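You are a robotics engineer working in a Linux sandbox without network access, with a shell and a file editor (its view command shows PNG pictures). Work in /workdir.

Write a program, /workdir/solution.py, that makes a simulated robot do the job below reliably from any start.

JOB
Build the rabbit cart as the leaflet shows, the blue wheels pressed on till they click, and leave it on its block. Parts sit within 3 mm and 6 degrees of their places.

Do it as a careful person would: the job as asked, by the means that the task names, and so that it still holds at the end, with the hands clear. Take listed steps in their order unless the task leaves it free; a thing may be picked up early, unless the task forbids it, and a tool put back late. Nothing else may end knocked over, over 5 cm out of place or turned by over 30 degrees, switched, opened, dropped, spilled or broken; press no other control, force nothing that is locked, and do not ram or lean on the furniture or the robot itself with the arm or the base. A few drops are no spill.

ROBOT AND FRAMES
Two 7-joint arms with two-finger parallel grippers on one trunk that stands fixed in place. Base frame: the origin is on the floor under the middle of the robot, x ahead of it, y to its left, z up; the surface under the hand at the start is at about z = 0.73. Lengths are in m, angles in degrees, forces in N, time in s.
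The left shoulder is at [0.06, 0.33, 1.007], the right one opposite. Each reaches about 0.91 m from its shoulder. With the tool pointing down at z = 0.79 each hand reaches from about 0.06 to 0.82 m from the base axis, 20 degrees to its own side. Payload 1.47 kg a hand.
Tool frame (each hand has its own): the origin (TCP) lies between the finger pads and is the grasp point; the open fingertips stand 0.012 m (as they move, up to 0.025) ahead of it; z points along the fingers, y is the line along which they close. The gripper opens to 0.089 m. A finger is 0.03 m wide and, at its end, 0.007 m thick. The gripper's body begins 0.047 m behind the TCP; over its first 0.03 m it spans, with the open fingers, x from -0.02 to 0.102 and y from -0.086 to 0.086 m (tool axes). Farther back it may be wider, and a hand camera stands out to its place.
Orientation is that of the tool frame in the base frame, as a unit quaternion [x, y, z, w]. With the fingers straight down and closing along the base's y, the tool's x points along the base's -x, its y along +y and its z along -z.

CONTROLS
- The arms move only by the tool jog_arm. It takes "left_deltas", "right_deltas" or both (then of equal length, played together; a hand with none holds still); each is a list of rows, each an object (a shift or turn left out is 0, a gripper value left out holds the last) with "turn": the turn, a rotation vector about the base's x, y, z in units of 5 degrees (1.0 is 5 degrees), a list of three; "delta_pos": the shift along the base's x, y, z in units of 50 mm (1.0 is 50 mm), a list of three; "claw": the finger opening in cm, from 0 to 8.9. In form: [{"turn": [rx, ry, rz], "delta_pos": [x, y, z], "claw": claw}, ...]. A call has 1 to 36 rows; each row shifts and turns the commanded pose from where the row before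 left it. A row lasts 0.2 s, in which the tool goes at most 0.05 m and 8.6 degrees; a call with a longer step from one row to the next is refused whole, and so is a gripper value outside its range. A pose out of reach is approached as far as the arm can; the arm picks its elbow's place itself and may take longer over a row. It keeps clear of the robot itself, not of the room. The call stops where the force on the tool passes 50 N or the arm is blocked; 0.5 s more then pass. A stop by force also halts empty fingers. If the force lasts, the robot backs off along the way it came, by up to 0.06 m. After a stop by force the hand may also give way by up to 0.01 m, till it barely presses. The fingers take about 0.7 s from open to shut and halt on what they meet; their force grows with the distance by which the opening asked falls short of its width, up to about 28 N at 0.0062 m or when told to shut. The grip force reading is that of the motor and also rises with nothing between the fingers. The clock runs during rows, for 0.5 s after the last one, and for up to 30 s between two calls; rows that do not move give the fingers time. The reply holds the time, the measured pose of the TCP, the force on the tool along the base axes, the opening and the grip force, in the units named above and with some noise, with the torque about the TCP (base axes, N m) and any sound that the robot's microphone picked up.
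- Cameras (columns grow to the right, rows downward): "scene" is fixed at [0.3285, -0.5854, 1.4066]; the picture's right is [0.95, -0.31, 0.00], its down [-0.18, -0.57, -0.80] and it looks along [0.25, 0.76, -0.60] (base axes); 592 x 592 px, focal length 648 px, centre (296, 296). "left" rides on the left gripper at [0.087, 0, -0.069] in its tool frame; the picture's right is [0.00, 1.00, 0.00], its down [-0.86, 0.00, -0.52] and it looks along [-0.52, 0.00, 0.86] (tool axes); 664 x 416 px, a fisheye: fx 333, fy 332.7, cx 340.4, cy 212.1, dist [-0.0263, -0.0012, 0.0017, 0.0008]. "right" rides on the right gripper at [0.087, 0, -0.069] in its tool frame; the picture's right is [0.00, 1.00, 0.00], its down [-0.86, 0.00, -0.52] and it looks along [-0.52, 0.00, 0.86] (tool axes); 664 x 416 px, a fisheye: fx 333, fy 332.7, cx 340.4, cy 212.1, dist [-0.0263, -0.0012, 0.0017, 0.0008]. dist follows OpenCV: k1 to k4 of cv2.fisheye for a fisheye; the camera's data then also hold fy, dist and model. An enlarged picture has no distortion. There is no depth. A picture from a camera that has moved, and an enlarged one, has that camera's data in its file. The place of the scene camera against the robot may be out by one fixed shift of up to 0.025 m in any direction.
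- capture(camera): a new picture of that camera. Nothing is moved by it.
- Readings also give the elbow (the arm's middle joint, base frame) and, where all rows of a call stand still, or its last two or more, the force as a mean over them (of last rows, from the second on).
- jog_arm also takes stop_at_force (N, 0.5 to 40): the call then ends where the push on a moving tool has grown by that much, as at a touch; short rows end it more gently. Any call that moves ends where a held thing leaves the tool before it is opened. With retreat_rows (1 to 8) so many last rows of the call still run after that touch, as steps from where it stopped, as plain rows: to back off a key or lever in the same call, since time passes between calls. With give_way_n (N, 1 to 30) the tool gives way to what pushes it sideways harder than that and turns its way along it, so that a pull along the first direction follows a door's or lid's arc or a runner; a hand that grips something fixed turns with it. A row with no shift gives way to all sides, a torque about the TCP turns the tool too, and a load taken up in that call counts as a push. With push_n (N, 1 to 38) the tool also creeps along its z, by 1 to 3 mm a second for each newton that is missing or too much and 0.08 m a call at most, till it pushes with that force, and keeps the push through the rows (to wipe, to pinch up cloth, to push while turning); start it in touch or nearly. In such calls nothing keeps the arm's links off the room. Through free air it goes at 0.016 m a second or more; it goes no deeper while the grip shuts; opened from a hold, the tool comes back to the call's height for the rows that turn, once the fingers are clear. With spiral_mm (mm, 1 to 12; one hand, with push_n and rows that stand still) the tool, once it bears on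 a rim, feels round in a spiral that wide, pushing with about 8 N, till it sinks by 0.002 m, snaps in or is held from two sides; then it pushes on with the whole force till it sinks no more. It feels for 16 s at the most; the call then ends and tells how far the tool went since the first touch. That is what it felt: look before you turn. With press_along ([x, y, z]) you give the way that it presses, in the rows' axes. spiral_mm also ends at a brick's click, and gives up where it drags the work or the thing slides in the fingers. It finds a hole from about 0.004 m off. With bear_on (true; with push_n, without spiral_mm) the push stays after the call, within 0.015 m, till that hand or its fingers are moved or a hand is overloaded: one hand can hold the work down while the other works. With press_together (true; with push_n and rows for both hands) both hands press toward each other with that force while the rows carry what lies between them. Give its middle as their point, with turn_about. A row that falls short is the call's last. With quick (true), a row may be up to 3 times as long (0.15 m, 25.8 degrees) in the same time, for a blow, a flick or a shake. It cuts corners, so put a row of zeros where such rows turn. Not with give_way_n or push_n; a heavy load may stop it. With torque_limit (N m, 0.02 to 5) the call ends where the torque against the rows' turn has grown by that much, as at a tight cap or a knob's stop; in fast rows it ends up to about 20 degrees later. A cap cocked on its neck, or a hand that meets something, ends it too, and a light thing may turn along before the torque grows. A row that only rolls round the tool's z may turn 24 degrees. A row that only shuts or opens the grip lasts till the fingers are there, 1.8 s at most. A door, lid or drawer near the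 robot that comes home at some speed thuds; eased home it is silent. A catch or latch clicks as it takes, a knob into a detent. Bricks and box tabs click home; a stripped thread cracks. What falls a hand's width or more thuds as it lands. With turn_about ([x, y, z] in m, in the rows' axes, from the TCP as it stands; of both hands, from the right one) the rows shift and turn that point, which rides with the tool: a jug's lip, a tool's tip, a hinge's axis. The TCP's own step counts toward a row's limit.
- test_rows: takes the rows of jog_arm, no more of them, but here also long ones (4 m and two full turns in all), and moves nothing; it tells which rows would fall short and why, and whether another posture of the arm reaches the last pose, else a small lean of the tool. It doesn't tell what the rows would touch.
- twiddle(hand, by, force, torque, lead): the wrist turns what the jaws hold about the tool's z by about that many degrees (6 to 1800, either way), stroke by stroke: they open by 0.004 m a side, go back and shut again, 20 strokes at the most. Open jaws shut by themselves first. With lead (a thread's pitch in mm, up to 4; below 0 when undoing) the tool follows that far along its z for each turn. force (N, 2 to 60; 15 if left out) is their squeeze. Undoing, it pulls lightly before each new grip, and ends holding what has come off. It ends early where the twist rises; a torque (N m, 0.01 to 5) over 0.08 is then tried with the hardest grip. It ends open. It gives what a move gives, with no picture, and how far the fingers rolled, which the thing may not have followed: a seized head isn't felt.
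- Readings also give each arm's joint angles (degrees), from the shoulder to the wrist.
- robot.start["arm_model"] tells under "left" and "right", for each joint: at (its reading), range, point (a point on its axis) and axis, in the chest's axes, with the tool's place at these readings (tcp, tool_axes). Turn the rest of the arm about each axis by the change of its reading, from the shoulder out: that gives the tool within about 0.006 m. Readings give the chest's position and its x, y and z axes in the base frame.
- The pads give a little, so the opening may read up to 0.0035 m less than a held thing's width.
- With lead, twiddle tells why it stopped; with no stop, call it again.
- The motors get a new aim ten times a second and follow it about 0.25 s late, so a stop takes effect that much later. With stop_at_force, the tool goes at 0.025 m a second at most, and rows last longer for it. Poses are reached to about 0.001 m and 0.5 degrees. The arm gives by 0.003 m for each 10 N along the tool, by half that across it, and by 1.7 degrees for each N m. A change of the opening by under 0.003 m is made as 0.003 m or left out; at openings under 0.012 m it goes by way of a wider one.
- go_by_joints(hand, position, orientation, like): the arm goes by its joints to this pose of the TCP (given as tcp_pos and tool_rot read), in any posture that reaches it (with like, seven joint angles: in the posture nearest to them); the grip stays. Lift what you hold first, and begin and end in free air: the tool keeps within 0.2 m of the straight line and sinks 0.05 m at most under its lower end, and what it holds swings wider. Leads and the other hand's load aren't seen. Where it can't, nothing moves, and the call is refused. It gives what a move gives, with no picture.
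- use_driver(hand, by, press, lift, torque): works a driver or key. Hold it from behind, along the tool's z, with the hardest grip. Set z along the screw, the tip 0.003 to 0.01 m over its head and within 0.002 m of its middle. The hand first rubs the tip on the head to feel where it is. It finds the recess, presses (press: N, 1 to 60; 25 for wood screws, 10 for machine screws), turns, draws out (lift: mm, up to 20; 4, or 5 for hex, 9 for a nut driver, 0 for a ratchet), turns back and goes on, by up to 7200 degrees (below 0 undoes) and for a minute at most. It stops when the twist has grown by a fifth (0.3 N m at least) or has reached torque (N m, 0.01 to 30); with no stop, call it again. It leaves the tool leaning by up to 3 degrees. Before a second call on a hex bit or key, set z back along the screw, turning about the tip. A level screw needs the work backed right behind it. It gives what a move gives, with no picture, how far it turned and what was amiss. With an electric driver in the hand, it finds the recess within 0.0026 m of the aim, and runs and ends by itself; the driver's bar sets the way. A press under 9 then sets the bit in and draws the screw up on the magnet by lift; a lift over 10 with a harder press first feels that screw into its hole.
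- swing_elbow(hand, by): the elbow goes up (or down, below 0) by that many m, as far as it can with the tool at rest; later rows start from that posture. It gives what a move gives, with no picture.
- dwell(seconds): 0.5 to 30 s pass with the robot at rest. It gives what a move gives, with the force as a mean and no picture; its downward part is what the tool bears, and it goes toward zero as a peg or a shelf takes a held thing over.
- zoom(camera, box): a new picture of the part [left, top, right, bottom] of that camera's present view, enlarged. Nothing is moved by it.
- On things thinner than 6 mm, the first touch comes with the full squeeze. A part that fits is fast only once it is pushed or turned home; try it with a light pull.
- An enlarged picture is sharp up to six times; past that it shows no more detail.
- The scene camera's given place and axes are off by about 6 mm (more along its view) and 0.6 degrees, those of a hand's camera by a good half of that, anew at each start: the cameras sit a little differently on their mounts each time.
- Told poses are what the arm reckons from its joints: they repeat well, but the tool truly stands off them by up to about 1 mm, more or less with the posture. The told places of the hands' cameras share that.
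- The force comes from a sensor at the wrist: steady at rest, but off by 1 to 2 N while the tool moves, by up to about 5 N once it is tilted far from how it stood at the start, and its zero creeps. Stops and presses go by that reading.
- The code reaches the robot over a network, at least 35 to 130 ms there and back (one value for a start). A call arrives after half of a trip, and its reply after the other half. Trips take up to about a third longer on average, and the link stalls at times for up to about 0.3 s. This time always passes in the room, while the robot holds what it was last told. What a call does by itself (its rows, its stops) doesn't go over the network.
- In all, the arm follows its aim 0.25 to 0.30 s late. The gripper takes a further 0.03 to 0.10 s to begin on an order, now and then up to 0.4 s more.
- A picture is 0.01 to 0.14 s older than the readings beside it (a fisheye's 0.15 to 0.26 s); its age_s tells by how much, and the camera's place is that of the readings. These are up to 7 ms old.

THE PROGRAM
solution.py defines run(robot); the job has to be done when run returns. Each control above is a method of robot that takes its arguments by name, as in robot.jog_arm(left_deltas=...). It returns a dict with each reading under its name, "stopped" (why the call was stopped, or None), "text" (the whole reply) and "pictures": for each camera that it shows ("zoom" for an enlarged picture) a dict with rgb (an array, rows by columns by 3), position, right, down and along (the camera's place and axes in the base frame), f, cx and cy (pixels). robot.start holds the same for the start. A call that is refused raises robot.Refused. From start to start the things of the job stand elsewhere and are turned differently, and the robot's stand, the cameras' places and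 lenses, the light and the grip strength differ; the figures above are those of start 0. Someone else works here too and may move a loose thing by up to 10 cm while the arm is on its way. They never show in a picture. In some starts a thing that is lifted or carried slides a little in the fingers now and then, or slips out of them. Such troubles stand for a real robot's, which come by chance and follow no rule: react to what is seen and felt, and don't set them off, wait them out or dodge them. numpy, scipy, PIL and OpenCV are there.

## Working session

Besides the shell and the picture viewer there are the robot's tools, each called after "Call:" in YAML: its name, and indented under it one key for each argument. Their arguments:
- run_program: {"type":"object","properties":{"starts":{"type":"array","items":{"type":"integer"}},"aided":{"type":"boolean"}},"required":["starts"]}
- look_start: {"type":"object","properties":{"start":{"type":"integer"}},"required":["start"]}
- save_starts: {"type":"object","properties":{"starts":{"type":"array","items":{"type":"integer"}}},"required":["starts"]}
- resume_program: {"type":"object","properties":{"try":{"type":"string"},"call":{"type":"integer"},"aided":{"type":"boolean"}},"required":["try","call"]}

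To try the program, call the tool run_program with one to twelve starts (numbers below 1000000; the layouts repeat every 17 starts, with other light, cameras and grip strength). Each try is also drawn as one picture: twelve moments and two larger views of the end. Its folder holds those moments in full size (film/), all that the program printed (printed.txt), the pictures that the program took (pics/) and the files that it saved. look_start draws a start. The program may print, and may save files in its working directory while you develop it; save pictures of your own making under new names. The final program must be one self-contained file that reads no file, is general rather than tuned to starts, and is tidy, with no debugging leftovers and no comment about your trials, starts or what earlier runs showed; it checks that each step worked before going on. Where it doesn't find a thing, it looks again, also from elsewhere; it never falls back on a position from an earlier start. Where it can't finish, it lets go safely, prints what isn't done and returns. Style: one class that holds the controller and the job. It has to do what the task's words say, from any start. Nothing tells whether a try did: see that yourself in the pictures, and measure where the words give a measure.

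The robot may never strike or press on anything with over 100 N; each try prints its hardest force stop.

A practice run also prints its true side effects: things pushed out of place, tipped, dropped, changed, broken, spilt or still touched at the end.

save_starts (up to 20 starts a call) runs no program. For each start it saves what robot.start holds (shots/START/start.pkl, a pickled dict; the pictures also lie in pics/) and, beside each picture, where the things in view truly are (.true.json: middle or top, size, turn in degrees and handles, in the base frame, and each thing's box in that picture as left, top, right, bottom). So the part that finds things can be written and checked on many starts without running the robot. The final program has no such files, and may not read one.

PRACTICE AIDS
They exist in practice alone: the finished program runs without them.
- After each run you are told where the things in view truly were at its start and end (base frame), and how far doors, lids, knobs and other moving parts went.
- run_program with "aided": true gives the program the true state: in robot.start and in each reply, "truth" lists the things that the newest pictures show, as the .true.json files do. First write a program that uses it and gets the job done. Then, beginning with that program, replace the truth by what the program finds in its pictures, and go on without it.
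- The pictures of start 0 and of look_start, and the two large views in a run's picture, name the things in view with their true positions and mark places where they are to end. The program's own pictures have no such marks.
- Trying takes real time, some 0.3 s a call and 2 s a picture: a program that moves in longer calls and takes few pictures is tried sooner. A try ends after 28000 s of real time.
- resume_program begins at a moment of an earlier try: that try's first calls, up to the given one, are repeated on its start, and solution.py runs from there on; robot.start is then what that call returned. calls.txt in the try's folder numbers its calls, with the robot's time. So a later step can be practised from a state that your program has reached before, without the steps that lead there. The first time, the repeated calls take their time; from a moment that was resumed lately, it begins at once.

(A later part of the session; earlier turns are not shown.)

```bash
cd /workdir && cat src/4_job.py
```

```text
# ---------------------------------------------------------------- controller and job

SIDE = {"left": 1, "right": -1}
OTHER = {"left": "right", "right": "left"}
REST_JOINTS = {"left": [-15, 35, 0, 85, -40, 70, 90], "right": [15, 35, 0, 85, 40, 70, -90]}
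BOARD_HEIGHT = 0.75
NARROW = 14
ATTEMPTS = 10


class CartBuilder:
    """Drives the two arms and builds the cart. A step that goes wrong raises RuntimeError and is tried again."""

    def __init__(self, robot):
        self.robot = robot
        self.state = dict(robot.start)
        self.to_board = {hand: frame(origin=(0, 0, -BOARD_HEIGHT)) for hand in HANDS}
        self.mount = {hand: np.eye(4) for hand in HANDS}
        self.cast = {hand: np.zeros(2) for hand in HANDS}
        self.lens = {}
        for hand in HANDS:
            picture = robot.start["pictures"][hand]
            self.lens[hand] = Record(camera=inverse(self.told(hand)) @ camera_of(picture), f=picture["f"],
                                     middle=np.array([picture["cx"], picture["cy"]]),
                                     size=np.array(picture["rgb"].shape[1::-1]))
        self.fixtures = [thing("board", np.eye(4)), thing("leaflet", np.eye(4))]
        self.parts = []
        self.body = self.block = self.held = None
        self.clicked = set()

    # ------------------------------------------------------------ readings

    def call(self, control, **arguments):
        reply = getattr(self.robot, control)(**arguments)
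        self.state.update(reply)
        if self.held:
            self.held.part.pose = self.tool(self.held.hand) @ self.held.grip
            if self.width(self.held.hand) < self.held.width - 4 or "left the tool" in (reply["stopped"] or ""):
                kind, self.held = self.held.part.kind, None
                raise RuntimeError(f"the {kind} slipped out of the fingers")
        return reply

    def told(self, hand):
        return frame(Rotation.from_quat(self.state[f"{hand}_tool_rot"]).as_matrix(), self.state[f"{hand}_tcp_pos"])

    def tool(self, hand):
        return self.to_board[hand] @ self.told(hand)

    def width(self, hand):
        return self.state[f"{hand}_width"] / MM

    def force(self, hand):
        return self.to_board[hand][:3, :3] @ self.state[f"{hand}_force"]

    def shoulder(self, hand):
        return mapped(self.to_board[hand], np.add(self.state["chest position"], (0.06, 0.33 * SIDE[hand], 0)))

    def bearing(self, hand):
        x, y, _ = -self.shoulder(hand)
        return np.degrees(np.arctan2(y, x))

    def things(self, without=None):
        return [item for item in self.fixtures + self.parts if item is not without]

    # ------------------------------------------------------------ moves

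    def row(self, hand, shift, rotation=(0, 0, 0)):
        to_base = self.to_board[hand][:3, :3].T
        return {"delta_pos": (to_base @ shift / 0.05).tolist(), "turn": (to_base @ rotation / 5).tolist()}

    def rows(self, hand, waypoints, step, degrees):
        poses = [self.tool(hand)]
        for waypoint in waypoints:
            poses += between(poses[-1], waypoint, self.bearing(hand), step, degrees)
        return [self.row(hand, b[:3, 3] - a[:3, 3], turn_between(a, b)) for a, b in zip(poses, poses[1:])]

    def move(self, hand, *waypoints, step=0.03, **options):
        """Goes through poses in straight lines; tells whether it got through without a stop."""
        rows = self.rows(hand, waypoints, step, 7) + [{}, {}]
        return not any(self.call("jog_arm", **{f"{hand}_deltas": rows[k:k + 36]}, **options)["stopped"]
                       for k in range(0, len(rows), 36))

    def feel(self, hand, goal, force=4):
        """Goes slowly, and stops at a touch."""
        return self.move(hand, goal, step=4 * MM, stop_at_force=force)

    def settle(self, hand, goal, tip=(0, 0, 0), tolerance=0.6 * MM, across=np.eye(3)):
        """Corrects the pose till a point of the tool is where the goal has it.

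        The arm's aim moves in steps of about a millimetre, so smaller errors are taken up by turning.
        """
        for _ in range(8):
            tool = self.tool(hand)
            rotation = turn_between(tool, goal)
            rotation *= abs(rotation) > 0.9
            lever = tool[:3, :3] @ tip
            shift = mapped(goal, tip) - mapped(tool, tip) - np.cross(np.radians(rotation), lever)
            miss = across.T @ across @ shift
            if not rotation.any() and abs(shift).max() < MM and abs(miss).max() < tolerance:
                return
            if np.linalg.norm(shift) > 0.03 or np.linalg.norm(rotation) > 8:
                raise RuntimeError(f"the {hand} hand did not get where it was sent")
            if not rotation.any() and abs(shift).max() < 0.7 * MM and np.linalg.norm(lever) > 0.04:
                shift, rotation = np.zeros(3), np.degrees(np.cross(lever, miss)) / (lever @ lever)
            self.call("jog_arm", **{f"{hand}_deltas": [self.row(hand, shift, rotation), {}, {}]})

    def claw(self, hand, width):
        self.call("jog_arm", **{f"{hand}_deltas": [{"claw": width / 10}, {}]})

    def reaches(self, hand, pose):
        """Whether the arm can follow to a pose from above, and a little beyond it."""
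        beyond = shifted(pose, 0.02 * unit(pose[:3, 3] - self.shoulder(hand)))
        rows = self.rows(hand, [shifted(pose, 0.07 * Z), pose, beyond], 0.2, 30)
        return "fall short" not in self.robot.test_rows(**{f"{hand}_deltas": rows})["text"]

    def travel(self, hand, goal):
        """Goes up, across and down to a pose, as low as keeps the hand and its load clear of everything."""
        load = self.held if self.held and self.held.hand == hand else None
        points, start = skin_of(self.things(load and load.part)), self.tool(hand)

        def clear(pose):
            if load:
                hull, carried = SHAPES[load.part.kind].hull, pose @ load.grip
                if mapped(carried, hull.corners)[:, 2].min() < 0.01 or touches([hull], carried, points, 0.01):
                    return False
            return hand_fits(pose, self.width(hand), points, 0.01)

        for level in np.arange(0, 0.24, 0.015):
            up, over = (shifted(pose, Z * max(level - pose[2, 3], 0)) for pose in (start, goal))
            if clear(up) and all(map(clear, between(up, over, self.bearing(hand), 0.015, 8)[::-1])):
                break
        lowered = over[2, 3] > goal[2, 3]
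        if not (self.move(hand, up, over) and (not lowered or self.feel(hand, goal, 5))):
            raise RuntimeError(f"the {hand} hand met something on its way")
        if np.linalg.norm(self.tool(hand)[:3, 3] - goal[:3, 3]) > 3 * MM:
            self.settle(hand, goal)

    def take_posture(self, hand, pose):
        told = inverse(self.to_board[hand]) @ pose
        self.call("go_by_joints", hand=hand, position=told[:3, 3].tolist(), like=REST_JOINTS[hand],
                  orientation=Rotation.from_matrix(told[:3, :3]).as_quat().tolist())

    def park(self, hand):
        """Takes a hand to its end of the board, from where it overlooks the mat."""
        pose = frame(tool_axes(-90 * SIDE[hand], 50), (-0.05, 0.33 * SIDE[hand], 0.18))
        if np.linalg.norm(self.tool(hand)[:3, 3] - pose[:3, 3]) > 0.02:
            try:
                self.travel(hand, pose)
            except RuntimeError:
                self.move(hand, shifted(self.tool(hand), 0.05 * Z))
            self.take_posture(hand, pose)
        if abs(self.width(hand) - NARROW) > 3:
            self.claw(hand, NARROW)

    # ------------------------------------------------------------ seeing

    def photograph(self, hand, pixel, half):
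        lens, tool = self.lens[hand], self.tool(hand)
        half = np.minimum(half, lens.size / 2)
        pixel = np.clip(pixel, half, lens.size - half)
        picture = self.robot.zoom(camera=hand, box=[int(v) for v in (*(pixel - half), *(pixel + half))])
        picture = picture["pictures"]["zoom"]
        in_tool = self.mount[hand] @ inverse(self.told(hand)) @ camera_of(picture)
        view = make_view(picture, tool @ in_tool, self.cast[hand])
        view.in_tool, view.told, self.cast[hand] = in_tool, self.told(hand), view.cast
        view.hands = [Record(pieces=hand_pieces(round(self.width(name))), pose=self.tool(name)) for name in HANDS]
        return view

    def look(self, hand, centre, size, doubt=1.0):
        """An enlarged picture of the space round a point; the mat's grid tells where the hand truly is."""
        lens = self.lens[hand]
        local = mapped(inverse(self.tool(hand) @ lens.camera), centre)
        view = self.photograph(hand, lens.middle + lens.f * np.radians(angle_between(local, Z)) * unit(local[:2]),
                               lens.f * np.arctan(size / 2 / np.linalg.norm(local)))
        view.located = fit_camera(view, grid_sightings, [3 * MM * doubt, 2 * MM, MM], doubt * MM, 0.15 * doubt)
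        drift = (view.camera @ inverse(view.in_tool) - self.tool(hand))[:3, 3]
        self.to_board[hand] = shifted(self.to_board[hand], drift)
        view.hands[HANDS.index(hand)].pose = self.tool(hand)
        if self.held:
            self.held.part.pose = self.tool(self.held.hand) @ self.held.grip
        return view

    def find_board(self, hand):
        """Sets the board's frame from the mat's outline in the hand's whole field of view."""
        lens = self.lens[hand]
        view = self.photograph(hand, lens.middle, lens.size)
        mask = cv2.morphologyEx(np.uint8(view.likeness["mat"] > 0.5), cv2.MORPH_OPEN, np.ones((5, 5), np.uint8))
        _, labels, stats, _ = cv2.connectedComponentsWithStats(mask)
        if len(stats) < 2:
            return False
        directions = rays(view, np.argwhere(labels == 1 + stats[1:, cv2.CC_STAT_AREA].argmax())[:, ::-1])
        points = view.camera[:3, 3] - directions * (view.camera[2, 3] / directions[:, 2:])
        (x, y), (across, along), angle = cv2.minAreaRect(np.float32(points[:, :2]))
        angle = (angle + 90 * (across > along) + 90) % 180 - 90
        view.camera = inverse(frame(turn(Z, angle), (x, y, 0))) @ view.camera
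        view.hands = [Record(pieces=view.hands[HANDS.index(hand)].pieces, pose=view.camera @ inverse(view.in_tool))]
        if not fit_camera(view, lambda seen, reach: edge_sightings(seen, self.fixtures[0], [], reach),
                          [0.03, 0.015, 0.008, 0.004, 0.002], 0.02, 1):
            return False
        tool = view.camera @ inverse(view.in_tool)
        rotation = turn(Z, turn_between(view.told, tool)[2])
        self.to_board[hand] = frame(rotation, tool[:3, 3] - rotation @ view.told[:3, 3])
        return True

    def calibrate(self, hand, views):
        """Works out how the camera sits on the hand: its turn from the grid, its shift from the fingers."""
        self.claw(hand, 40)
        self.move(hand, frame(tool_axes(-90 * SIDE[hand], 45), (0.02, 0.16 * SIDE[hand], 0.14)))
        to_board = self.to_board[hand]
        slopes = np.vstack([np.c_[(to_board @ view.told)[:3, :3], Z] for view in views])
        errors = np.hstack([turn_between(to_board @ view.told @ view.in_tool, view.camera) for view in views])
        *tilt, yaw = np.linalg.solve(slopes.T @ slopes + 0.001 * np.eye(4), slopes.T @ errors)
        self.mount[hand] = turned(self.mount[hand], turn(tilt, 1), self.lens[hand].camera[:3, 3])
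        self.to_board[hand] = turned(to_board, turn(Z, yaw), self.tool(hand)[:3, 3])
        view = self.look(hand, mapped(self.tool(hand), 0.01 * Z), 0.1, 2)
        view.hands = []
        fingers = Record(pieces=finger_pieces(self.width(hand)), pose=self.tool(hand))
        pose, agreement, _ = fit_thing(fingers, [view], self.fixtures, 9 * MM, 8 * MM, 0.02)
        if agreement < 0.35:
            raise RuntimeError(f"the {hand} camera does not show its fingers clearly")
        self.mount[hand] = shifted(self.mount[hand], -(inverse(fingers.pose) @ pose)[:3, 3])
        self.to_board[hand] = shifted(self.to_board[hand], (pose - fingers.pose)[:3, 3])

    def set_up(self):
        """Brings the arms into their working posture, finds the board and calibrates the cameras."""
        for hand in sorted(HANDS, key=lambda name: SIDE[name] * self.told(name)[1, 3]):
            self.take_posture(hand, self.to_board[hand] @ frame(tool_axes(-90 * SIDE[hand], 40),
                                                                (0.5, 0.3 * SIDE[hand], 1.0)))
            self.claw(hand, NARROW)
        for hand in HANDS:
            for shift in ((0.05, 0, 0.06), (0.05, -0.08 * SIDE[hand], 0.03), (-0.1, 0.12 * SIDE[hand], 0.03), None):
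                if self.find_board(hand):
                    break
                if shift is None:
                    raise RuntimeError("the board is not in sight")
                self.move(hand, shifted(self.tool(hand), shift))
        return self.overlook(calibrating=True)

    def overlook(self, calibrating=False):
        """Pictures of the whole board from each hand: one from its end, one from above."""
        views = []
        for hand in HANDS:
            side, doubt = SIDE[hand], 2.5 if calibrating else 1
            self.park(hand)
            pair = [self.look(hand, (0, 0.08 * side, 0), 0.6, doubt)]
            self.move(hand, frame(tool_axes(-90 * side, 18), (-0.04, 0.23 * side, 0.2)))
            pair.append(self.look(hand, (0, 0.14 * side, 0), 0.46, doubt))
            if not all(view.located for view in pair):
                raise RuntimeError("the mat's grid is not where it was expected")
            if calibrating:
                self.calibrate(hand, pair)
            self.park(hand)
            views += pair
        return views

    def refit(self, part, views, reach=4 * MM):
        """Updates a part's pose from pictures; tells whether they show it about where it was."""
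        pose, agreement, tried = fit_thing(part, views, self.things(part), reach, reach / 2, reach / MM)
        if agreement < 0.55 or tried < 30:
            return False
        self.put(part, pose)
        return True

    def put(self, part, pose):
        part.pose = pose
        if self.held and self.held.part is part:
            self.held.grip = inverse(self.tool(self.held.hand)) @ pose

    def survey(self, views):
        """Brings the list of parts up to date, and searches for those that are not where they were."""
        first = not self.parts
        self.parts = [part for part in self.parts if self.refit(part, views, 6 * MM)]
        for kind in MARKS:
            while len(self.of_kind(kind)) < sum(place.kind == kind for place in PLACES):
                pose = search(kind, views, self.things())
                if pose is None:
                    break
                self.parts.append(thing(kind, pose))
                self.fixtures += holder_of(self.parts[-1]) if first else []
        if not self.of_kind("body"):
            raise RuntimeError("the body is not in sight")
        self.body = self.of_kind("body")[0]
        if self.block is None:
            self.block = holder_of(self.body)[0].pose
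< truncated lines 287-383 >
...m)[[0, 6, 12]]]

    def handy_turns(self, hand, part):
        """Ways to lay a part down from which it can be taken better."""
        way = part.pose[:3, :3] @ WAY_IN[part.kind]
        yaw = np.degrees(np.arctan2(-way[0] * SIDE[hand], -way[1] * SIDE[hand]))
        standard = {"axle": [turn(X, 104.5)], "wheel": [turn(X, -90)], "carrot": [turn(X, 90)]}
        return standard.get(part.kind, []) + [turn(Z, yaw) @ part.pose[:3, :3], part.pose[:3, :3]]

    # ------------------------------------------------------------ handling

    def pick(self, plan):
        """Takes hold of a part, after another look at it from close by."""
        hand, part, grasp = plan.hand, plan.part, plan.grasp
        self.claw(hand, grasp.opening)
        before = thing(part.kind, part.pose)
        self.travel(hand, shifted(plan.tool, 0.045 * Z))
        self.watch([hand], part, middle(part), 0.17)
        rotation = (swing(before.pose[:3, 2], part.pose[:3, 2]) if part.kind in ROUND
                    else part.pose[:3, :3] @ before.pose[:3, :3].T)
        moved = middle(part) - middle(before)
        if np.linalg.norm(moved) > 8 * MM or np.trace(rotation) < 1 + 2 * np.cos(np.radians(10)):
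            raise RuntimeError(f"the {part.kind} has moved")
        pivot = plan.tool[:3, 3]
        tool = shifted(plan.tool, middle(part) + rotation @ (pivot - middle(before)) - pivot)
        self.move(hand, shifted(tool, 0.04 * Z))
        if not self.feel(hand, tool, 5) and self.tool(hand)[2, 3] > tool[2, 3] + 2 * MM:
            raise RuntimeError(f"the fingers met something above the {part.kind}")
        self.settle(hand, tool)
        self.claw(hand, 0)
        if abs(self.width(hand) - grasp.width) > 3.5:
            self.claw(hand, grasp.opening)
            raise RuntimeError(f"the fingers did not close on the {part.kind} as planned")
        self.held = Record(hand=hand, part=part, grip=inverse(self.tool(hand)) @ part.pose,
                           width=self.width(hand), axes=plan.axes)

    def tool_for(self, pose):
        """The tool pose that brings the held part to a pose; a round part keeps its planned roll."""
        rotation = self.held.axes @ self.held.grip[:3, :3]
        rotation = swing(rotation[:, 2], pose[:3, 2]) @ rotation if self.held.part.kind in ROUND else pose[:3, :3]
        return frame(rotation, pose[:3, 3]) @ inverse(self.held.grip)

    def lift(self):
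        hand, part = self.held.hand, self.held.part
        if not self.move(hand, shifted(self.tool(hand), 0.035 * Z), step=0.01):
            raise RuntimeError(f"the {part.kind} is caught")
        self.watch([hand], part, middle(part), 0.16)

    def let_go(self):
        hand, width, self.held = self.held.hand, self.held.width, None
        self.claw(hand, min(width + 9, 89))
        self.move(hand, shifted(self.tool(hand), 0.05 * Z), step=0.012)

    def set_down(self, pose):
        hand, part = self.held.hand, self.held.part
        self.travel(hand, shifted(self.tool_for(pose), 0.015 * Z))
        self.watch([hand], part, middle(part), 0.16)
        self.move(hand, shifted(self.tool_for(pose), 0.01 * Z))
        self.feel(hand, self.tool_for(pose), 3)
        self.let_go()

    def put_aside(self):
        """Lays the held part on a free piece of the mat, unless it has entered its place."""
        hand, part = self.held.hand, self.held.part
        if not any(self.entered(part, place) for place in PLACES if place.kind == part.kind):
            points = skin_of(self.things(part))
            self.held.axes = self.tool(hand)[:3, :3]
            poses = [resting(part.kind, rotation, spot) for rotation in self.handy_turns(hand, part)[::-1]
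                     for spot in self.free_spots(hand, part)]
            for pose in poses:
                if hand_fits(self.tool_for(pose), self.held.width + 9, points, MM):
                    return self.set_down(pose)
        return self.let_go()

    def line_up(self, place, hands, gap, bias):
        """Moves and looks in turns till the held part stands in line, `gap` mm before its place."""
        hand, part = self.held.hand, self.held.part
        for turns in range(5):
            pose = self.target(place)
            way = pose[:3, :3] @ WAY_IN[part.kind]
            pose = shifted(pose, bias - gap * MM * way)
            offset = offset_from(part, pose)
            across = pose[:3, 1:2].T if part.kind == "rabbit" else np.eye(3) - np.outer(way, way)
            miss = across @ (mapped(pose, TIP[part.kind]) - mapped(part.pose, TIP[part.kind]))
            if (abs(miss).max() < (place.tolerance + 0.1 * turns) * MM and offset.miss < 1.2
                    and offset.angle < 1.8 and abs(offset.gap) < 2):
                return
            goal = self.tool_for(pose)
            if not self.feel(hand, goal):
                return
            self.settle(hand, goal, mapped(self.held.grip, TIP[part.kind]), place.tolerance * MM, across)
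            self.watch_entry(place, hands)

    def watch_entry(self, place, hands):
        part = self.held.part
        self.watch(hands, part, (2 * middle(part) + mapped(self.target(place), SHAPES[part.kind].centre)) / 3, 0.2)

    def insert(self, place, hands):
        """Guides the held part into its place stage by stage, and backs off where it does not go in."""
        hand, part = self.held.hand, self.held.part
        if self.entered(part, place):
            self.watch_entry(place, hands)
            gap = offset_from(part, self.target(place)).gap
            stages = [gap] + [stage for stage in place.stages if stage < gap - 1]
        else:
            self.lift()
            pose = self.target(place)
            self.travel(hand, self.tool_for(shifted(pose, -place.stages[0] * MM * pose[:3, :3] @ WAY_IN[part.kind])))
            self.watch_entry(place, hands)
            stages = place.stages[1:]
        stage = misses = 0
        while stage + 1 < len(stages):
            pose = self.target(place)
            way = pose[:3, :3] @ WAY_IN[part.kind]
            if not hand_fits(self.tool_for(shifted(pose, -stages[-1] * MM * way)), self.held.width,
                             skin_of([self.body]), -MM):
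                raise RuntimeError(f"the {part.kind} has slid too far in the fingers")
            sideways = ((0, 0), (0, 1), (0, -1), (1, 0), (-1, 0), (0, 2), (0, -2))[misses]
            self.line_up(place, hands, stages[stage], pose[:3, :2] @ sideways * 1.5 * place.tolerance * MM)
            gap = offset_from(part, self.target(place)).gap
            self.feel(hand, shifted(self.tool(hand), (gap - stages[stage + 1]) * MM * way), 3)
            self.watch_entry(place, hands)
            if offset_from(part, self.target(place)).gap < stages[stage + 1] + 2.5:
                stage += 1
                continue
            misses += 1
            gap = offset_from(part, pose).gap
            self.move(hand, shifted(self.tool(hand), min(gap - stages[stage], -3) * MM * way), step=4 * MM)
            if misses == 7:
                raise RuntimeError(f"the {part.kind} does not go in")
            self.watch_entry(place, hands)
        self.let_go()

    # ------------------------------------------------------------ pressing a wheel on

    def touch_cap(self, hand, wheel, push=0.0):
        """Sets the shut fingertips against the middle of a wheel's cap; gives the point of them that touches."""
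        way, lean = self.body.pose[:3, 1] * -SIDE[hand], 45
        nose = np.array([12.6 + 4 * np.cos(np.radians(lean)), 0, finger_reach(0) - 4 + 4 * np.sin(np.radians(lean))]) * MM
        self.claw(hand, 0)

        def pose(gap, pitch):
            axes = self.body.pose[:3, :3] @ turn(Y, -pitch) @ tool_axes(-90 * SIDE[hand], lean)
            return frame(axes, wheel.pose[:3, 3] - (6 * MM + gap) * way - axes @ nose)

        pitch = next((pitch for pitch in (0, 10, 20, 30) if self.reaches(hand, pose(0, pitch))), 30)
        self.travel(hand, pose(0.02, pitch))
        self.watch([hand], wheel, wheel.pose[:3, 3] + 0.02 * way, 0.2)
        self.move(hand, pose(4 * MM, pitch), step=0.01)
        self.settle(hand, pose(4 * MM, pitch), nose)
        self.feel(hand, pose(-push * MM, pitch), 3)
        return nose

    def press(self, noses, correction):
        """Squeezes an axle and its blue wheel between both hands' fingertips; tells whether it clicked.

        The arms bend under the load, so each step also steers the fingertips back onto the axle's line.
        """
        way = {hand: self.body.pose[:3, 1] * -SIDE[hand] for hand in HANDS}
        start = {hand: mapped(self.tool(hand), noses[hand]) + correction for hand in HANDS}
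        zero = self.force("left")
        sent = {hand: np.zeros(3) for hand in HANDS}

        def step(shifts):
            errors = {hand: start[hand] - mapped(self.tool(hand), noses[hand]) for hand in HANDS}
            common = np.mean(list(errors.values()), axis=0)
            for hand in HANDS:
                shifts[hand] = shifts[hand] + 0.7 * (errors[hand] + (common - errors[hand]) @ way[hand] * way[hand])
                sent[hand] += shifts[hand]
            return self.call("jog_arm", **{f"{hand}_deltas": [self.row(hand, shifts[hand]), {}, {}] for hand in HANDS})

        clicked = False
        for _ in range(36):
            reply = step({hand: 1.6 * MM * way[hand] for hand in HANDS})
            clicked = "snap" in reply.get("heard", "")
            closed = sum((mapped(self.tool(hand), noses[hand]) - start[hand]) @ way[hand] for hand in HANDS)
            if clicked or reply["stopped"] or closed > 0.016 or np.linalg.norm(self.force("left") - zero) > 42:
                break
        back = {hand: -sent[hand] / 8 for hand in HANDS}
        for _ in range(8):
            step(dict(back))
        self.call("jog_arm", **{f"{hand}_deltas": [self.row(hand, -4 * MM * way[hand])] * 4 + [{}] for hand in HANDS})
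        return clicked

    # ------------------------------------------------------------ the job

    def fetch(self, place, hands):
        """Brings a part into its place; one that lies awkwardly is first laid down better."""
        taken = [self.occupant(other) for other in PLACES[:PLACES.index(place)] if other.kind == place.kind]
        loose = [part for part in self.of_kind(place.kind) if not any(part is other for other in taken)]
        loose = [part for part in loose if self.entered(part, place)] or loose
        if not loose:
            raise RuntimeError(f"no {place.kind} is in sight")
        pose, style = self.target(place), self.body.pose[:3, :3] @ tool_axes(*place.style)
        goal = shifted(pose, -place.stages[-1] * MM * pose[:3, :3] @ WAY_IN[place.kind])
        plans = list(filter(None, (self.plan(place.hand, part, goal, style) for part in loose)))
        if plans:
            self.pick(min(plans, key=lambda plan: plan.cost))
            return self.insert(place, hands)
        for part in loose:
            for rotation in self.handy_turns(place.hand, part)[:-1]:
                plan = self.plan(place.hand, part, resting(part.kind, rotation, self.free_spots(place.hand, part)[0]))
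                if plan:
                    self.pick(plan)
                    self.lift()
                    self.set_down(plan.goal)
                    raise RuntimeError(f"the {part.kind} had to be laid down anew")
        raise RuntimeError(f"the {place.kind} lies where it cannot be gripped")

    def mount_wheel(self, place):
        axle = self.axle_at(place)
        stand_off = (axle.pose[:3, 3] - self.body.pose[:3, 3]) @ self.body.pose[:3, 1] / MM
        noses = {"left": self.touch_cap("left", axle, stand_off - 44.5)}
        self.watch(["left"], axle, middle(axle) + 0.03 * self.body.pose[:3, 1], 0.2)
        wheel = self.occupant(place)
        if wheel is None or offset_from(wheel, self.target(place)).gap > 7:
            self.fetch(place, ["right"])
            wheel = self.occupant(place)
        if wheel is None:
            raise RuntimeError("the blue wheel is not on its axle")
        noses["right"] = self.touch_cap("right", wheel)
        along = self.body.pose[:3, 0]
        if self.press(noses, (self.block - self.body.pose)[:3, 3] @ along * along):
            self.clicked.add(place.name)
        self.watch(["left"], axle, middle(axle) + 0.03 * self.body.pose[:3, 1], 0.2)
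        self.watch(["right"], wheel, middle(wheel) + 0.02 * self.body.pose[:3, 1], 0.2)

    def done(self, place):
        part = self.occupant(place) if place.kind != "wheel" or self.of_kind("axle") else None
        if part is None:
            return False
        offset = offset_from(part, self.target(place))
        if place.kind == "wheel":
            return offset.gap < (1.5 if place.name in self.clicked else 0.3) and offset.miss < 2.5
        return offset.gap < (7 if place.kind == "axle" else 2.5) and offset.miss < 2.8 and offset.angle < 5.5

    def carry_out(self, place):
        if place.kind == "wheel":
            self.mount_wheel(place)
        elif place.kind == "axle":
            self.park("right")
            self.fetch(place, ["left"])
        else:
            other = OTHER[place.hand]
            self.travel(other, frame(tool_axes(-90 * SIDE[other], 60), self.block[:3, 3] + (-0.03, 0.16 * SIDE[other], 0.11)))
            self.fetch(place, HANDS)
            part = self.occupant(place)
            if part:
                self.watch(HANDS, part, middle(part), 0.2)
        self.park(place.hand)

    def make_safe(self):
        """Empties the hands and takes them clear of the cart."""
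        try:
            if self.held:
                self.put_aside()
        except (RuntimeError, self.robot.Refused):
            if self.held:
                self.let_go()
        for hand in HANDS:
            self.park(hand)

    def build(self):
        """Works through the leaflet; after a mishap, and at the end, the whole board is looked over again."""
        self.survey(self.set_up())
        failures, surveyed = 0, True
        while failures < ATTEMPTS:
            try:
                place = next((place for place in PLACES if not self.done(place)), None)
                if place is None and surveyed:
                    return
                if place is not None:
                    surveyed = False
                    self.carry_out(place)
                    if self.done(place):
                        continue
                    raise RuntimeError(f"{place.name} is not in place yet")
            except (RuntimeError, self.robot.Refused) as trouble:
                print(f"Looking again: {trouble}.")
                failures += 1
            self.make_safe()
            self.survey(self.overlook())
            surveyed = True


def run(robot):
    builder = CartBuilder(robot)
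    builder.build()
    missing = [place.name for place in PLACES if not builder.done(place)]
    print("Not done: " + ", ".join(missing) + "." if missing else "The rabbit cart is built.")
```

```bash
cd /workdir && cat src/3_plans.py && cat dev/wrap.py
```

```text
# ---------------------------------------------------------------- grips, places and paths

ROUND = ("axle", "wheel", "carrot")
WAY_IN = {"body": -Z, "axle": Z, "wheel": Z, "rabbit": -Z, "carrot": -Z}
TIP = {"body": 20 * MM * Z, "axle": 94 * MM * Z, "wheel": 6 * MM * Z, "rabbit": 0 * Z, "carrot": 5 * MM * Z}

# Where a thing can be gripped: point (mm), closing direction, width and opening (mm), dislike.
GRIPS = {"body": [((0, 0, 62), Y, 75, 88, 0)],
         "axle": [((0, 0, 0), Y, 51, 64, 0)],
         "wheel": [((0, 0, 0), Y, 51, 64, 0)],
         "carrot": [((0, 0, 44), Y, 18, 32, 0)],
         "rabbit": [((0, 0, 46), Y, 5, 24, 0), ((-7.5, 0, 83), turn(Y, -9) @ X, 23, 34, 6)]}

# Where on the pads it may lie: across and behind the fingertip (mm), dislike.
PAD_POINTS = [(side * x, back, dislike) for side in (-1, 1)
              for x, back, dislike in [(2, 10, 0), (6, 7, 0.5), (9.5, 4.5, 1), (1, 4, 1.2), (12, 3, 3), (1, 2.5, 3.5)]]

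# The leaflet's places in the body's frame. Gaps are mm before the place: a part begins to enter at `entry`,
# and is looked at again at each of `stages`. `tolerance` is how well its tip must be lined up (mm).
FITTING = {"body": Record(hand="left", style=(-20, 10), entry=14, stages=(30, 18, 9, 0), tolerance=0.6),
           "axle": Record(hand="left", style=(-90, 40), entry=86.5, stages=(102, 92, 80, 22, 12, 3), tolerance=0.7),
           "wheel": Record(hand="right", style=(90, 40), entry=10, stages=(28, 15, 3), tolerance=0.6),
           "rabbit": Record(hand="right", style=(0, 20), entry=20, stages=(36, 24, 15, 0), tolerance=0.2),
           "carrot": Record(hand="right", style=(60, 30), entry=24, stages=(40, 28, 2), tolerance=0.8)}
PLACES = [Record(name=name, kind=kind, pose=frame(rotation, np.array(origin) * MM), **vars(FITTING[kind]))
          for name, kind, rotation, origin in [
              ("the body on its block", "body", np.eye(3), (0, 0, 0)),
              ("the rear axle", "axle", turn(X, 90), (45, 45, 31)),
              ("the front axle", "axle", turn(X, 90), (-45, 45, 31)),
              ("the rear blue wheel", "wheel", turn(X, -90), (45, -45, 31)),
              ("the front blue wheel", "wheel", turn(X, -90), (-45, -45, 31)),
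              ("the rabbit", "rabbit", np.eye(3), (-30, 0, 50)),
              ("the first carrot", "carrot", np.eye(3), (38, 15, 46)),
              ("the second carrot", "carrot", np.eye(3), (38, -15, 46))]]
WHEEL_TRACK = 90 * MM


@lru_cache(maxsize=None)
def grasps(kind):
    """Tool poses in a thing's frame; each comes with width, opening, dislike and a key for its direction."""
    found = []
    for point, across, width, opening, dislike in GRIPS[kind]:
        for side in (1,) if kind in ROUND else (1, -1):
            ahead = unit(Z - across[2] * across)
            axes = np.column_stack([np.cross(side * across, ahead), side * across, ahead])
            for angle in range(0, 360, 10):
                rotation = axes @ turn(Y, angle)
                for x, back, awkward in PAD_POINTS:
                    origin = (point - rotation @ (x, 0, finger_reach(width) - back)) * MM
                    found.append(Record(pose=frame(rotation, origin), width=width, opening=opening,
                                        dislike=dislike + awkward, key=(width, side, angle)))
    return found


def rolls(kind, pose):
    """The poses that a thing's symmetry makes alike, one of them with a level y axis."""
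    if kind not in ROUND:
        return pose[None]
    axis = pose[:3, 2]
    level = unit(np.cross(axis, Z if abs(axis[2]) < 0.9 else X))
    base = frame(np.column_stack([np.cross(level, axis), level, axis]), pose[:3, 3])
    return np.array([base @ frame(turn(Z, angle)) for angle in range(0, 360, 10)])


def offset_from(part, pose):
    """A part against a pose: the gap along its way in, the miss of its tip across that, and the angle."""
    way, tip = pose[:3, :3] @ WAY_IN[part.kind], TIP[part.kind]
    miss = mapped(pose, tip) - mapped(part.pose, tip)
    angle = (angle_between(part.pose[:3, 2], pose[:3, 2]) if part.kind in ROUND
             else np.linalg.norm(turn_between(part.pose, pose)))
    return Record(gap=miss @ way / MM, miss=np.linalg.norm(miss - (miss @ way) * way) / MM, angle=angle)


def ground(points):
    """The height of the mat, or of the table beside it, under points."""
    return np.where((abs(points[..., :2]) < (0.163, 0.283)).all(-1), 0, -0.02)


def resting(kind, rotation, spot):
    model = SHAPES[kind]
    return frame(rotation, np.r_[spot[:2] - (rotation @ model.centre)[:2], -(model.corners @ rotation[2]).min()])


def holder_of(part):
    """The stand under a part that is found upright."""
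    along = part.pose[:3, 2] if part.kind in ("axle", "wheel") else -part.pose[:3, 1]
    rotation = np.eye(3) if part.kind == "carrot" else turn(Z, np.degrees(np.arctan2(along[0], -along[1])))
    upright = abs(part.pose[2, 2]) < 0.15 if part.kind in ("axle", "wheel") else part.pose[2, 2] > 0.95
    return [thing(part.kind + " holder", frame(rotation, part.pose[:3, 3] * (1, 1, 0)))] if upright else []


def skin_of(things):
    return np.vstack([mapped(item.pose, SHAPES[item.kind].skin[::2]) for item in things])


def touches(pieces, pose, points, margin):
    local = mapped(inverse(pose), points)
    for part in pieces:
        near = local[(abs(local - part.centre) < part.corners.max(0) - part.centre + margin).all(1)]
        if len(near) and depth_inside(part, near).max() > -margin:
            return True
    return False


def hand_fits(pose, width, points, margin):
    """Whether the hand keeps clear of points and ground: the fingers by `margin`, the rest by 3 mm more."""
    pieces = hand_pieces(round(width))
    for group, room in ((pieces[:6], margin), (pieces[6:], margin + 3 * MM)):
        corners = mapped(pose, np.vstack([part.corners for part in group]))
        if (corners[:, 2] - ground(corners)).min() < room or touches(group, pose, points, room):
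            return False
    return True


def heading_of(pose, bearing):
    """A tool's lean from straight down as a rotation vector, and its heading within half a turn of `bearing`."""
    lean = Rotation.from_matrix(swing(-Z, pose[:3, 2]))
    x = lean.inv().apply(pose[:3, 0])
    return lean.as_rotvec(), (np.degrees(np.arctan2(x[1], x[0])) - bearing + 180) % 360 - 180 + bearing


def between(start, end, bearing, step, degrees):
    """Evenly spaced tool poses after `start` up to `end`; the wrist turns the way that avoids its stop."""
    (lean, heading), (last_lean, last_heading) = heading_of(start, bearing), heading_of(end, bearing)
    if np.linalg.norm(turn_between(start, end)) < 10:
        last_heading = heading + (last_heading - heading + 180) % 360 - 180
    sweep = abs(last_heading - heading) + np.degrees(np.linalg.norm(last_lean - lean))
    way = end[:3, 3] - start[:3, 3]
    count = int(max(np.linalg.norm(way) / step, sweep / degrees)) + 1
    return [frame(Rotation.from_rotvec(lean + share * (last_lean - lean)).as_matrix()
                  @ tool_axes(heading + share * (last_heading - heading), 0), start[:3, 3] + share * way)
            for share in np.arange(1, count + 1) / count]


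# ================= development wrapper (not part of the final program)
import pickle, time, traceback, copy
np.set_printoptions(precision=1, suppress=True, linewidth=220)
LOG = open('log.txt', 'w'); DEPTH = [0]; B = [None]; VIEWS = []
def L(*a): print('%6.1f' % B[0].state['clock'] + ' ' * DEPTH[0], *a, file=LOG, flush=True)
def short(a):
    if isinstance(a, Record): return getattr(a, 'name', None) or getattr(a, 'kind', None) or ('plan %s %s cost %.1f' % (a.part.kind, a.grasp.key, a.cost) + ' pad %s tool %s %s -> %s' % (inverse(a.grasp.pose)[:3, 3] * 1000, a.tool[:3, 3] * 1000, hl(a.tool), hl(frame(a.axes))) if hasattr(a, 'grasp') else 'rec')
    if isinstance(a, np.ndarray) and a.shape == (4, 4): return '%s%s' % (a[:3, 3] * 1000, hl(a))
    if isinstance(a, np.ndarray): return str(a * 1000) if a.ndim == 1 else 'M'
    if isinstance(a, list) and a and isinstance(a[0], Record): return '%dviews' % len(a)
    if isinstance(a, float): return '%.3g' % a
    if isinstance(a, dict): return 'dict'
    return str(a)
def hl(p):
    l, h = heading_of(p, 0); return '(h%.0f l%.0f,%.0f)' % (h, *np.degrees(l[:2]))
def trace(name, after=None, enter=True):
    f = getattr(CartBuilder, name)
    def g(self, *a, **k):
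        if enter: L(name, *map(short, a))
        DEPTH[0] += 1; t0 = time.process_time()
        try: r = f(self, *a, **k)
        except RuntimeError as e: L('!!', name, e); raise
        finally: DEPTH[0] -= 1
        if after: L('=' + name, *after(self, r, *a), '%.1fs' % (time.process_time() - t0))
        return r
    setattr(CartBuilder, name, g)
def ps(p): return '%s %s z%s x%s' % (p.kind, p.pose[:3, 3] * 1000, np.degrees(p.pose[:3, 2]), np.degrees(p.pose[:3, 0]) if p.kind not in ROUND else '')
def err(s, h, g): return 'e', (s.tool(h) - g)[:3, 3] * 1000, turn_between(g, s.tool(h)), 'F', s.force(h), s.state['stopped'] or ''
for n in 'set_up carry_out fetch pick lift insert let_go set_down put_aside touch_cap park make_safe'.split(): trace(n)
trace('travel', lambda s, r, h, g: (h, short(g), *err(s, h, g)), False)
trace('feel', lambda s, r, h, g, *a: (r, *err(s, h, g)), False)
trace('settle', lambda s, r, h, g, *a: err(s, h, g), False)
trace('claw', lambda s, r, h, w: (h, w, s.width(h)), False)
trace('plan', lambda s, r, h, p, *a: (p.kind, short(r)), False)
trace('find_board', lambda s, r, h: (h, r, inverse(s.to_board[h])[:3, 3] * 1000, turn_between(s.to_board[h], np.eye(4))[2].round(2)), False)
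trace('calibrate', lambda s, r, h, v: (h, inverse(s.to_board[h])[:3, 3] * 1000, turn_between(s.to_board[h], np.eye(4))[2].round(2), 'mount', (s.mount[h] @ s.lens[h].camera - s.lens[h].camera)[:3, 3] * 1000), False)
trace('survey', lambda s, r, v: ['\n        ' + ps(p) for p in s.parts], False)
trace('line_up', lambda s, r, pl, *a: (a[1], {k: round(float(v), 2) for k, v in vars(offset_from(s.held.part, s.target(pl))).items()}), False)
trace('watch_entry', lambda s, r, pl, h: ({k: round(float(v), 2) for k, v in vars(offset_from(s.held.part, s.target(pl))).items()}, 'grip', s.held.grip[:3, 3] * 1000, np.degrees(s.held.grip[:3, 2]), ps(s.body)), False)
trace('press', lambda s, r, *a: (r,))
_fit = fit_thing; INS = [0]
def fit_thing(item, views, others, reach=5 * MM, *a):
    r = _fit(item, views, others, reach, *a)
    if not INS[0]: L('fit', getattr(item, 'kind', 'fingers'), 'agree %.2f/%d' % r[1:], 'd', (r[0] - item.pose)[:3, 3] * 1000, turn_between(item.pose, r[0]))
    return r
_search = search
def search(kind, views, known, near=None):
    INS[0] = 1; t0 = time.process_time(); r = _search(kind, views, known, near); INS[0] = 0
    L('search', kind, 'near' if near is not None else '', None if r is None else ps(thing(kind, r)), '%.1fs' % (time.process_time() - t0)); return r
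_look = CartBuilder.look
def look(self, hand, *a):
    t = self.to_board[hand]; v = _look(self, hand, *a)
    L('look#%d' % len(VIEWS), hand, 'f%d' % v.f, 'located' if v.located else 'UNLOCATED', (self.to_board[hand] - t)[:3, 3] * 1000)
    VIEWS.append(dict(jpg=cv2.imencode('.png', v.raw)[1], f=v.f, middle=v.middle, camera=v.camera, cast=v.cast, hands=[(self.width(h), self.tool(h)) for h in HANDS], things=[(t.kind, t.pose) for t in self.things()], hand=hand))
    return v
CartBuilder.look = look
_mv = make_view
def make_view(picture, *a):
    v = _mv(picture, *a); v.raw = picture['rgb']; return v
_call = CartBuilder.call; NCALL = [0]
LIMIT = [900]; T0 = time.time()
def call(self, control, **k):
    if time.time() - T0 > LIMIT[0]: raise TimeoutError('dev limit')
    r = _call(self, control, **k)
    if r.get('heard'): L('HEARD', r['heard'])
    if r['stopped']: L('stopped:', r['stopped'])
    if 'left_deltas' in k and 'right_deltas' in k: L('both', *[x for h in HANDS for x in (self.tool(h)[:3, 3] * 1000, self.force(h))])
    return r
CartBuilder.call = call
_reaches = CartBuilder.reaches
def reaches(self, hand, pose):
    if time.time() - T0 > LIMIT[0]: raise TimeoutError('dev limit')
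    f = self.robot.test_rows; got = []
    self.robot = Record(test_rows=lambda **k: (got.append(f(**k)), got[-1])[1], real=self.robot)
    try: r = _reaches(self, hand, pose)
    finally: self.robot = self.robot.real
    if not r: L('unreachable', short(pose), got[0]['text'][:200].replace('\n', ' '))
    return r
CartBuilder.reaches = reaches
_init = CartBuilder.__init__
def init(self, robot): _init(self, robot); B[0] = self
CartBuilder.__init__ = init
ATTEMPTS = 3
_run = run
def run(robot):
    try: _run(robot)
    except Exception: traceback.print_exc(file=LOG); print(traceback.format_exc()[-600:])
    finally: pickle.dump(VIEWS, open('views.pkl', 'wb')); LOG.close(); print('clock', B[0].state['clock'], 'cpu %.0f' % time.process_time(), 'wall %.0f' % (time.time() - T0), 'looks', len(VIEWS))
```

```bash
cd /workdir && sed -n 284,386p src/4_job.py
```

```text
        self.body = self.of_kind("body")[0]
        if self.block is None:
            self.block = holder_of(self.body)[0].pose

    def of_kind(self, kind):
        return [part for part in self.parts if part.kind == kind]

    def watch(self, hands, part, centre, size):
        """Looks at a part and at the body from some hands."""
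        views = [self.look(hand, centre, size) for hand in hands]
        if not self.refit(part, views):
            pose = search(part.kind, views, self.things(part), near=part.pose)
            if pose is None:
                raise RuntimeError(f"the {part.kind} is not where it was expected")
            self.put(part, pose)
        for other in [self.body] + self.of_kind("axle") * (part.kind == "wheel"):
            if other is not part and np.linalg.norm(middle(other) - centre) < 0.12:
                if not (self.refit(other, views, 3 * MM) or self.refit(other, views, 10 * MM) or other is not self.body):
                    raise RuntimeError("the body is not where it was expected")

    # ------------------------------------------------------------ planning

    def target(self, place):
        """The pose of a place now: a blue wheel's follows its axle."""
        if place.kind == "body":
            return self.block
        pose = self.body.pose @ place.pose
        if place.kind == "wheel":
            way = pose[:3, 2]
            pose = shifted(pose, way * ((self.axle_at(place).pose[:3, 3] - pose[:3, 3]) @ way - WHEEL_TRACK))
        return pose

    def axle_at(self, place):
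        hole = mapped(self.body.pose, place.pose[:3, 3] * (1, 0, 1))
        return min(self.of_kind("axle"), key=lambda axle: np.linalg.norm(middle(axle) - hole))

    def entered(self, part, place):
        offset = offset_from(part, self.target(place))
        return part.kind == place.kind and -8 < offset.gap < place.entry - 1 and offset.miss < 6 and offset.angle < 25

    def occupant(self, place):
        return next((part for part in self.of_kind(place.kind) if self.entered(part, place)), None)

    def plan(self, hand, part, goal, style=None):
        """The best grasp that suits a part both where it lies and at a goal, or None."""
        options, others = grasps(part.kind), skin_of(self.things(part))
        in_part = np.array([grasp.pose for grasp in options])
        ends = [rolls(part.kind, pose)[None] @ in_part[:, None] for pose in (part.pose, goal)]
        tips = np.array([[(x * MM, y * grasp.width * MM / 2, (finger_reach(grasp.width) - 2) * MM, 1)
                          for x in (-15, 15) for y in (-1, 1)] for grasp in options])
        facing, costs = turn(Z, self.bearing(hand))[:, 0], []
        for tools in ends:
            lean = np.degrees(np.arccos(np.clip(-tools[..., 2, 2], -1, 1)))
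            forward = unit(tools[..., :3, 0] + tools[..., :3, 2] * tools[..., 2:3, 0]) @ facing
            corners = np.einsum("grij,gkj->grki", tools[..., :3, :], tips)
            cost = (np.maximum(lean - 40, 0) / 12 + np.maximum(-forward - 0.3, 0) * 4 + (tools[..., 2, 0] < -0.1)
                    + np.maximum(-tools[..., :3, 2] @ facing - 0.2, 0) * 5)
            costs.append(np.where((lean < 72) & (forward > -0.9) & (corners[..., 2] > ground(corners)).all(-1),
                                  cost, np.inf))
        costs[0] += abs(ends[0][..., 2, 1]) * 8 + [[grasp.dislike] for grasp in options]
        for cost, tools, weight in zip(costs, ends, (0.005, 0.07)) if style is not None else ():
            alike = np.einsum("grij,ij->gr", tools[..., :3, :3], style)
            cost += weight * np.degrees(np.arccos(np.clip((alike - 1) / 2, -1, 1)))
        points = [np.vstack([others, skin_of([thing(part.kind, pose)])]) for pose in (part.pose, goal)]
        checked, reached = set(), {}

        def usable(end, g, roll):
            grasp, tool = options[g], ends[end][g, roll]
            opening = grasp.width + 8 if end else grasp.opening
            if not (all(hand_fits(shifted(tool, lift * Z), opening, points[end], 0.8 * MM)
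                        for lift in (0, 0.008, 0.016, 0.028, 0.04, 0.06))
                    and hand_fits(tool, grasp.width, others, 0.5 * MM)):
                return False
            if (end, grasp.key, roll) not in reached:
                reached[end, grasp.key, roll] = len(reached) < 60 and self.reaches(hand, tool)
            return reached[end, grasp.key, roll]

        while len(checked) < 4000:
            totals = costs[0].min(1) + costs[1].min(1)
            g = totals.argmin()
            if totals[g] > 30:
                break
            chosen = [cost[g].argmin() for cost in costs]
            for end, roll in enumerate(chosen):
                if (end, g, roll) not in checked:
                    checked.add((end, g, roll))
                    if not usable(end, g, roll):
                        costs[end][g, roll] = np.inf
                        break
            else:
                return Record(part=part, hand=hand, grasp=options[g], cost=totals[g], goal=goal,
                              tool=ends[0][g, chosen[0]], axes=ends[1][g, chosen[1], :3, :3])
        return None

    def free_spots(self, hand, part):
        """Points on the hand's half of the mat, those with the most room first."""
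        spots = np.array([(x, y * SIDE[hand]) for x in np.arange(-0.06, 0.07, 0.02) for y in np.arange(0.1, 0.21, 0.02)])
        points = skin_of(self.things(part)[1:])[::3]
        room = np.linalg.norm(points[None, :, :2] - spots[:, None], axis=2).min(1)
        return spots[np.argsort(-room)[[0, 6, 12]]]

    def handy_turns(self, hand, part):
        """Ways to lay a part down from which it can be taken better."""
```

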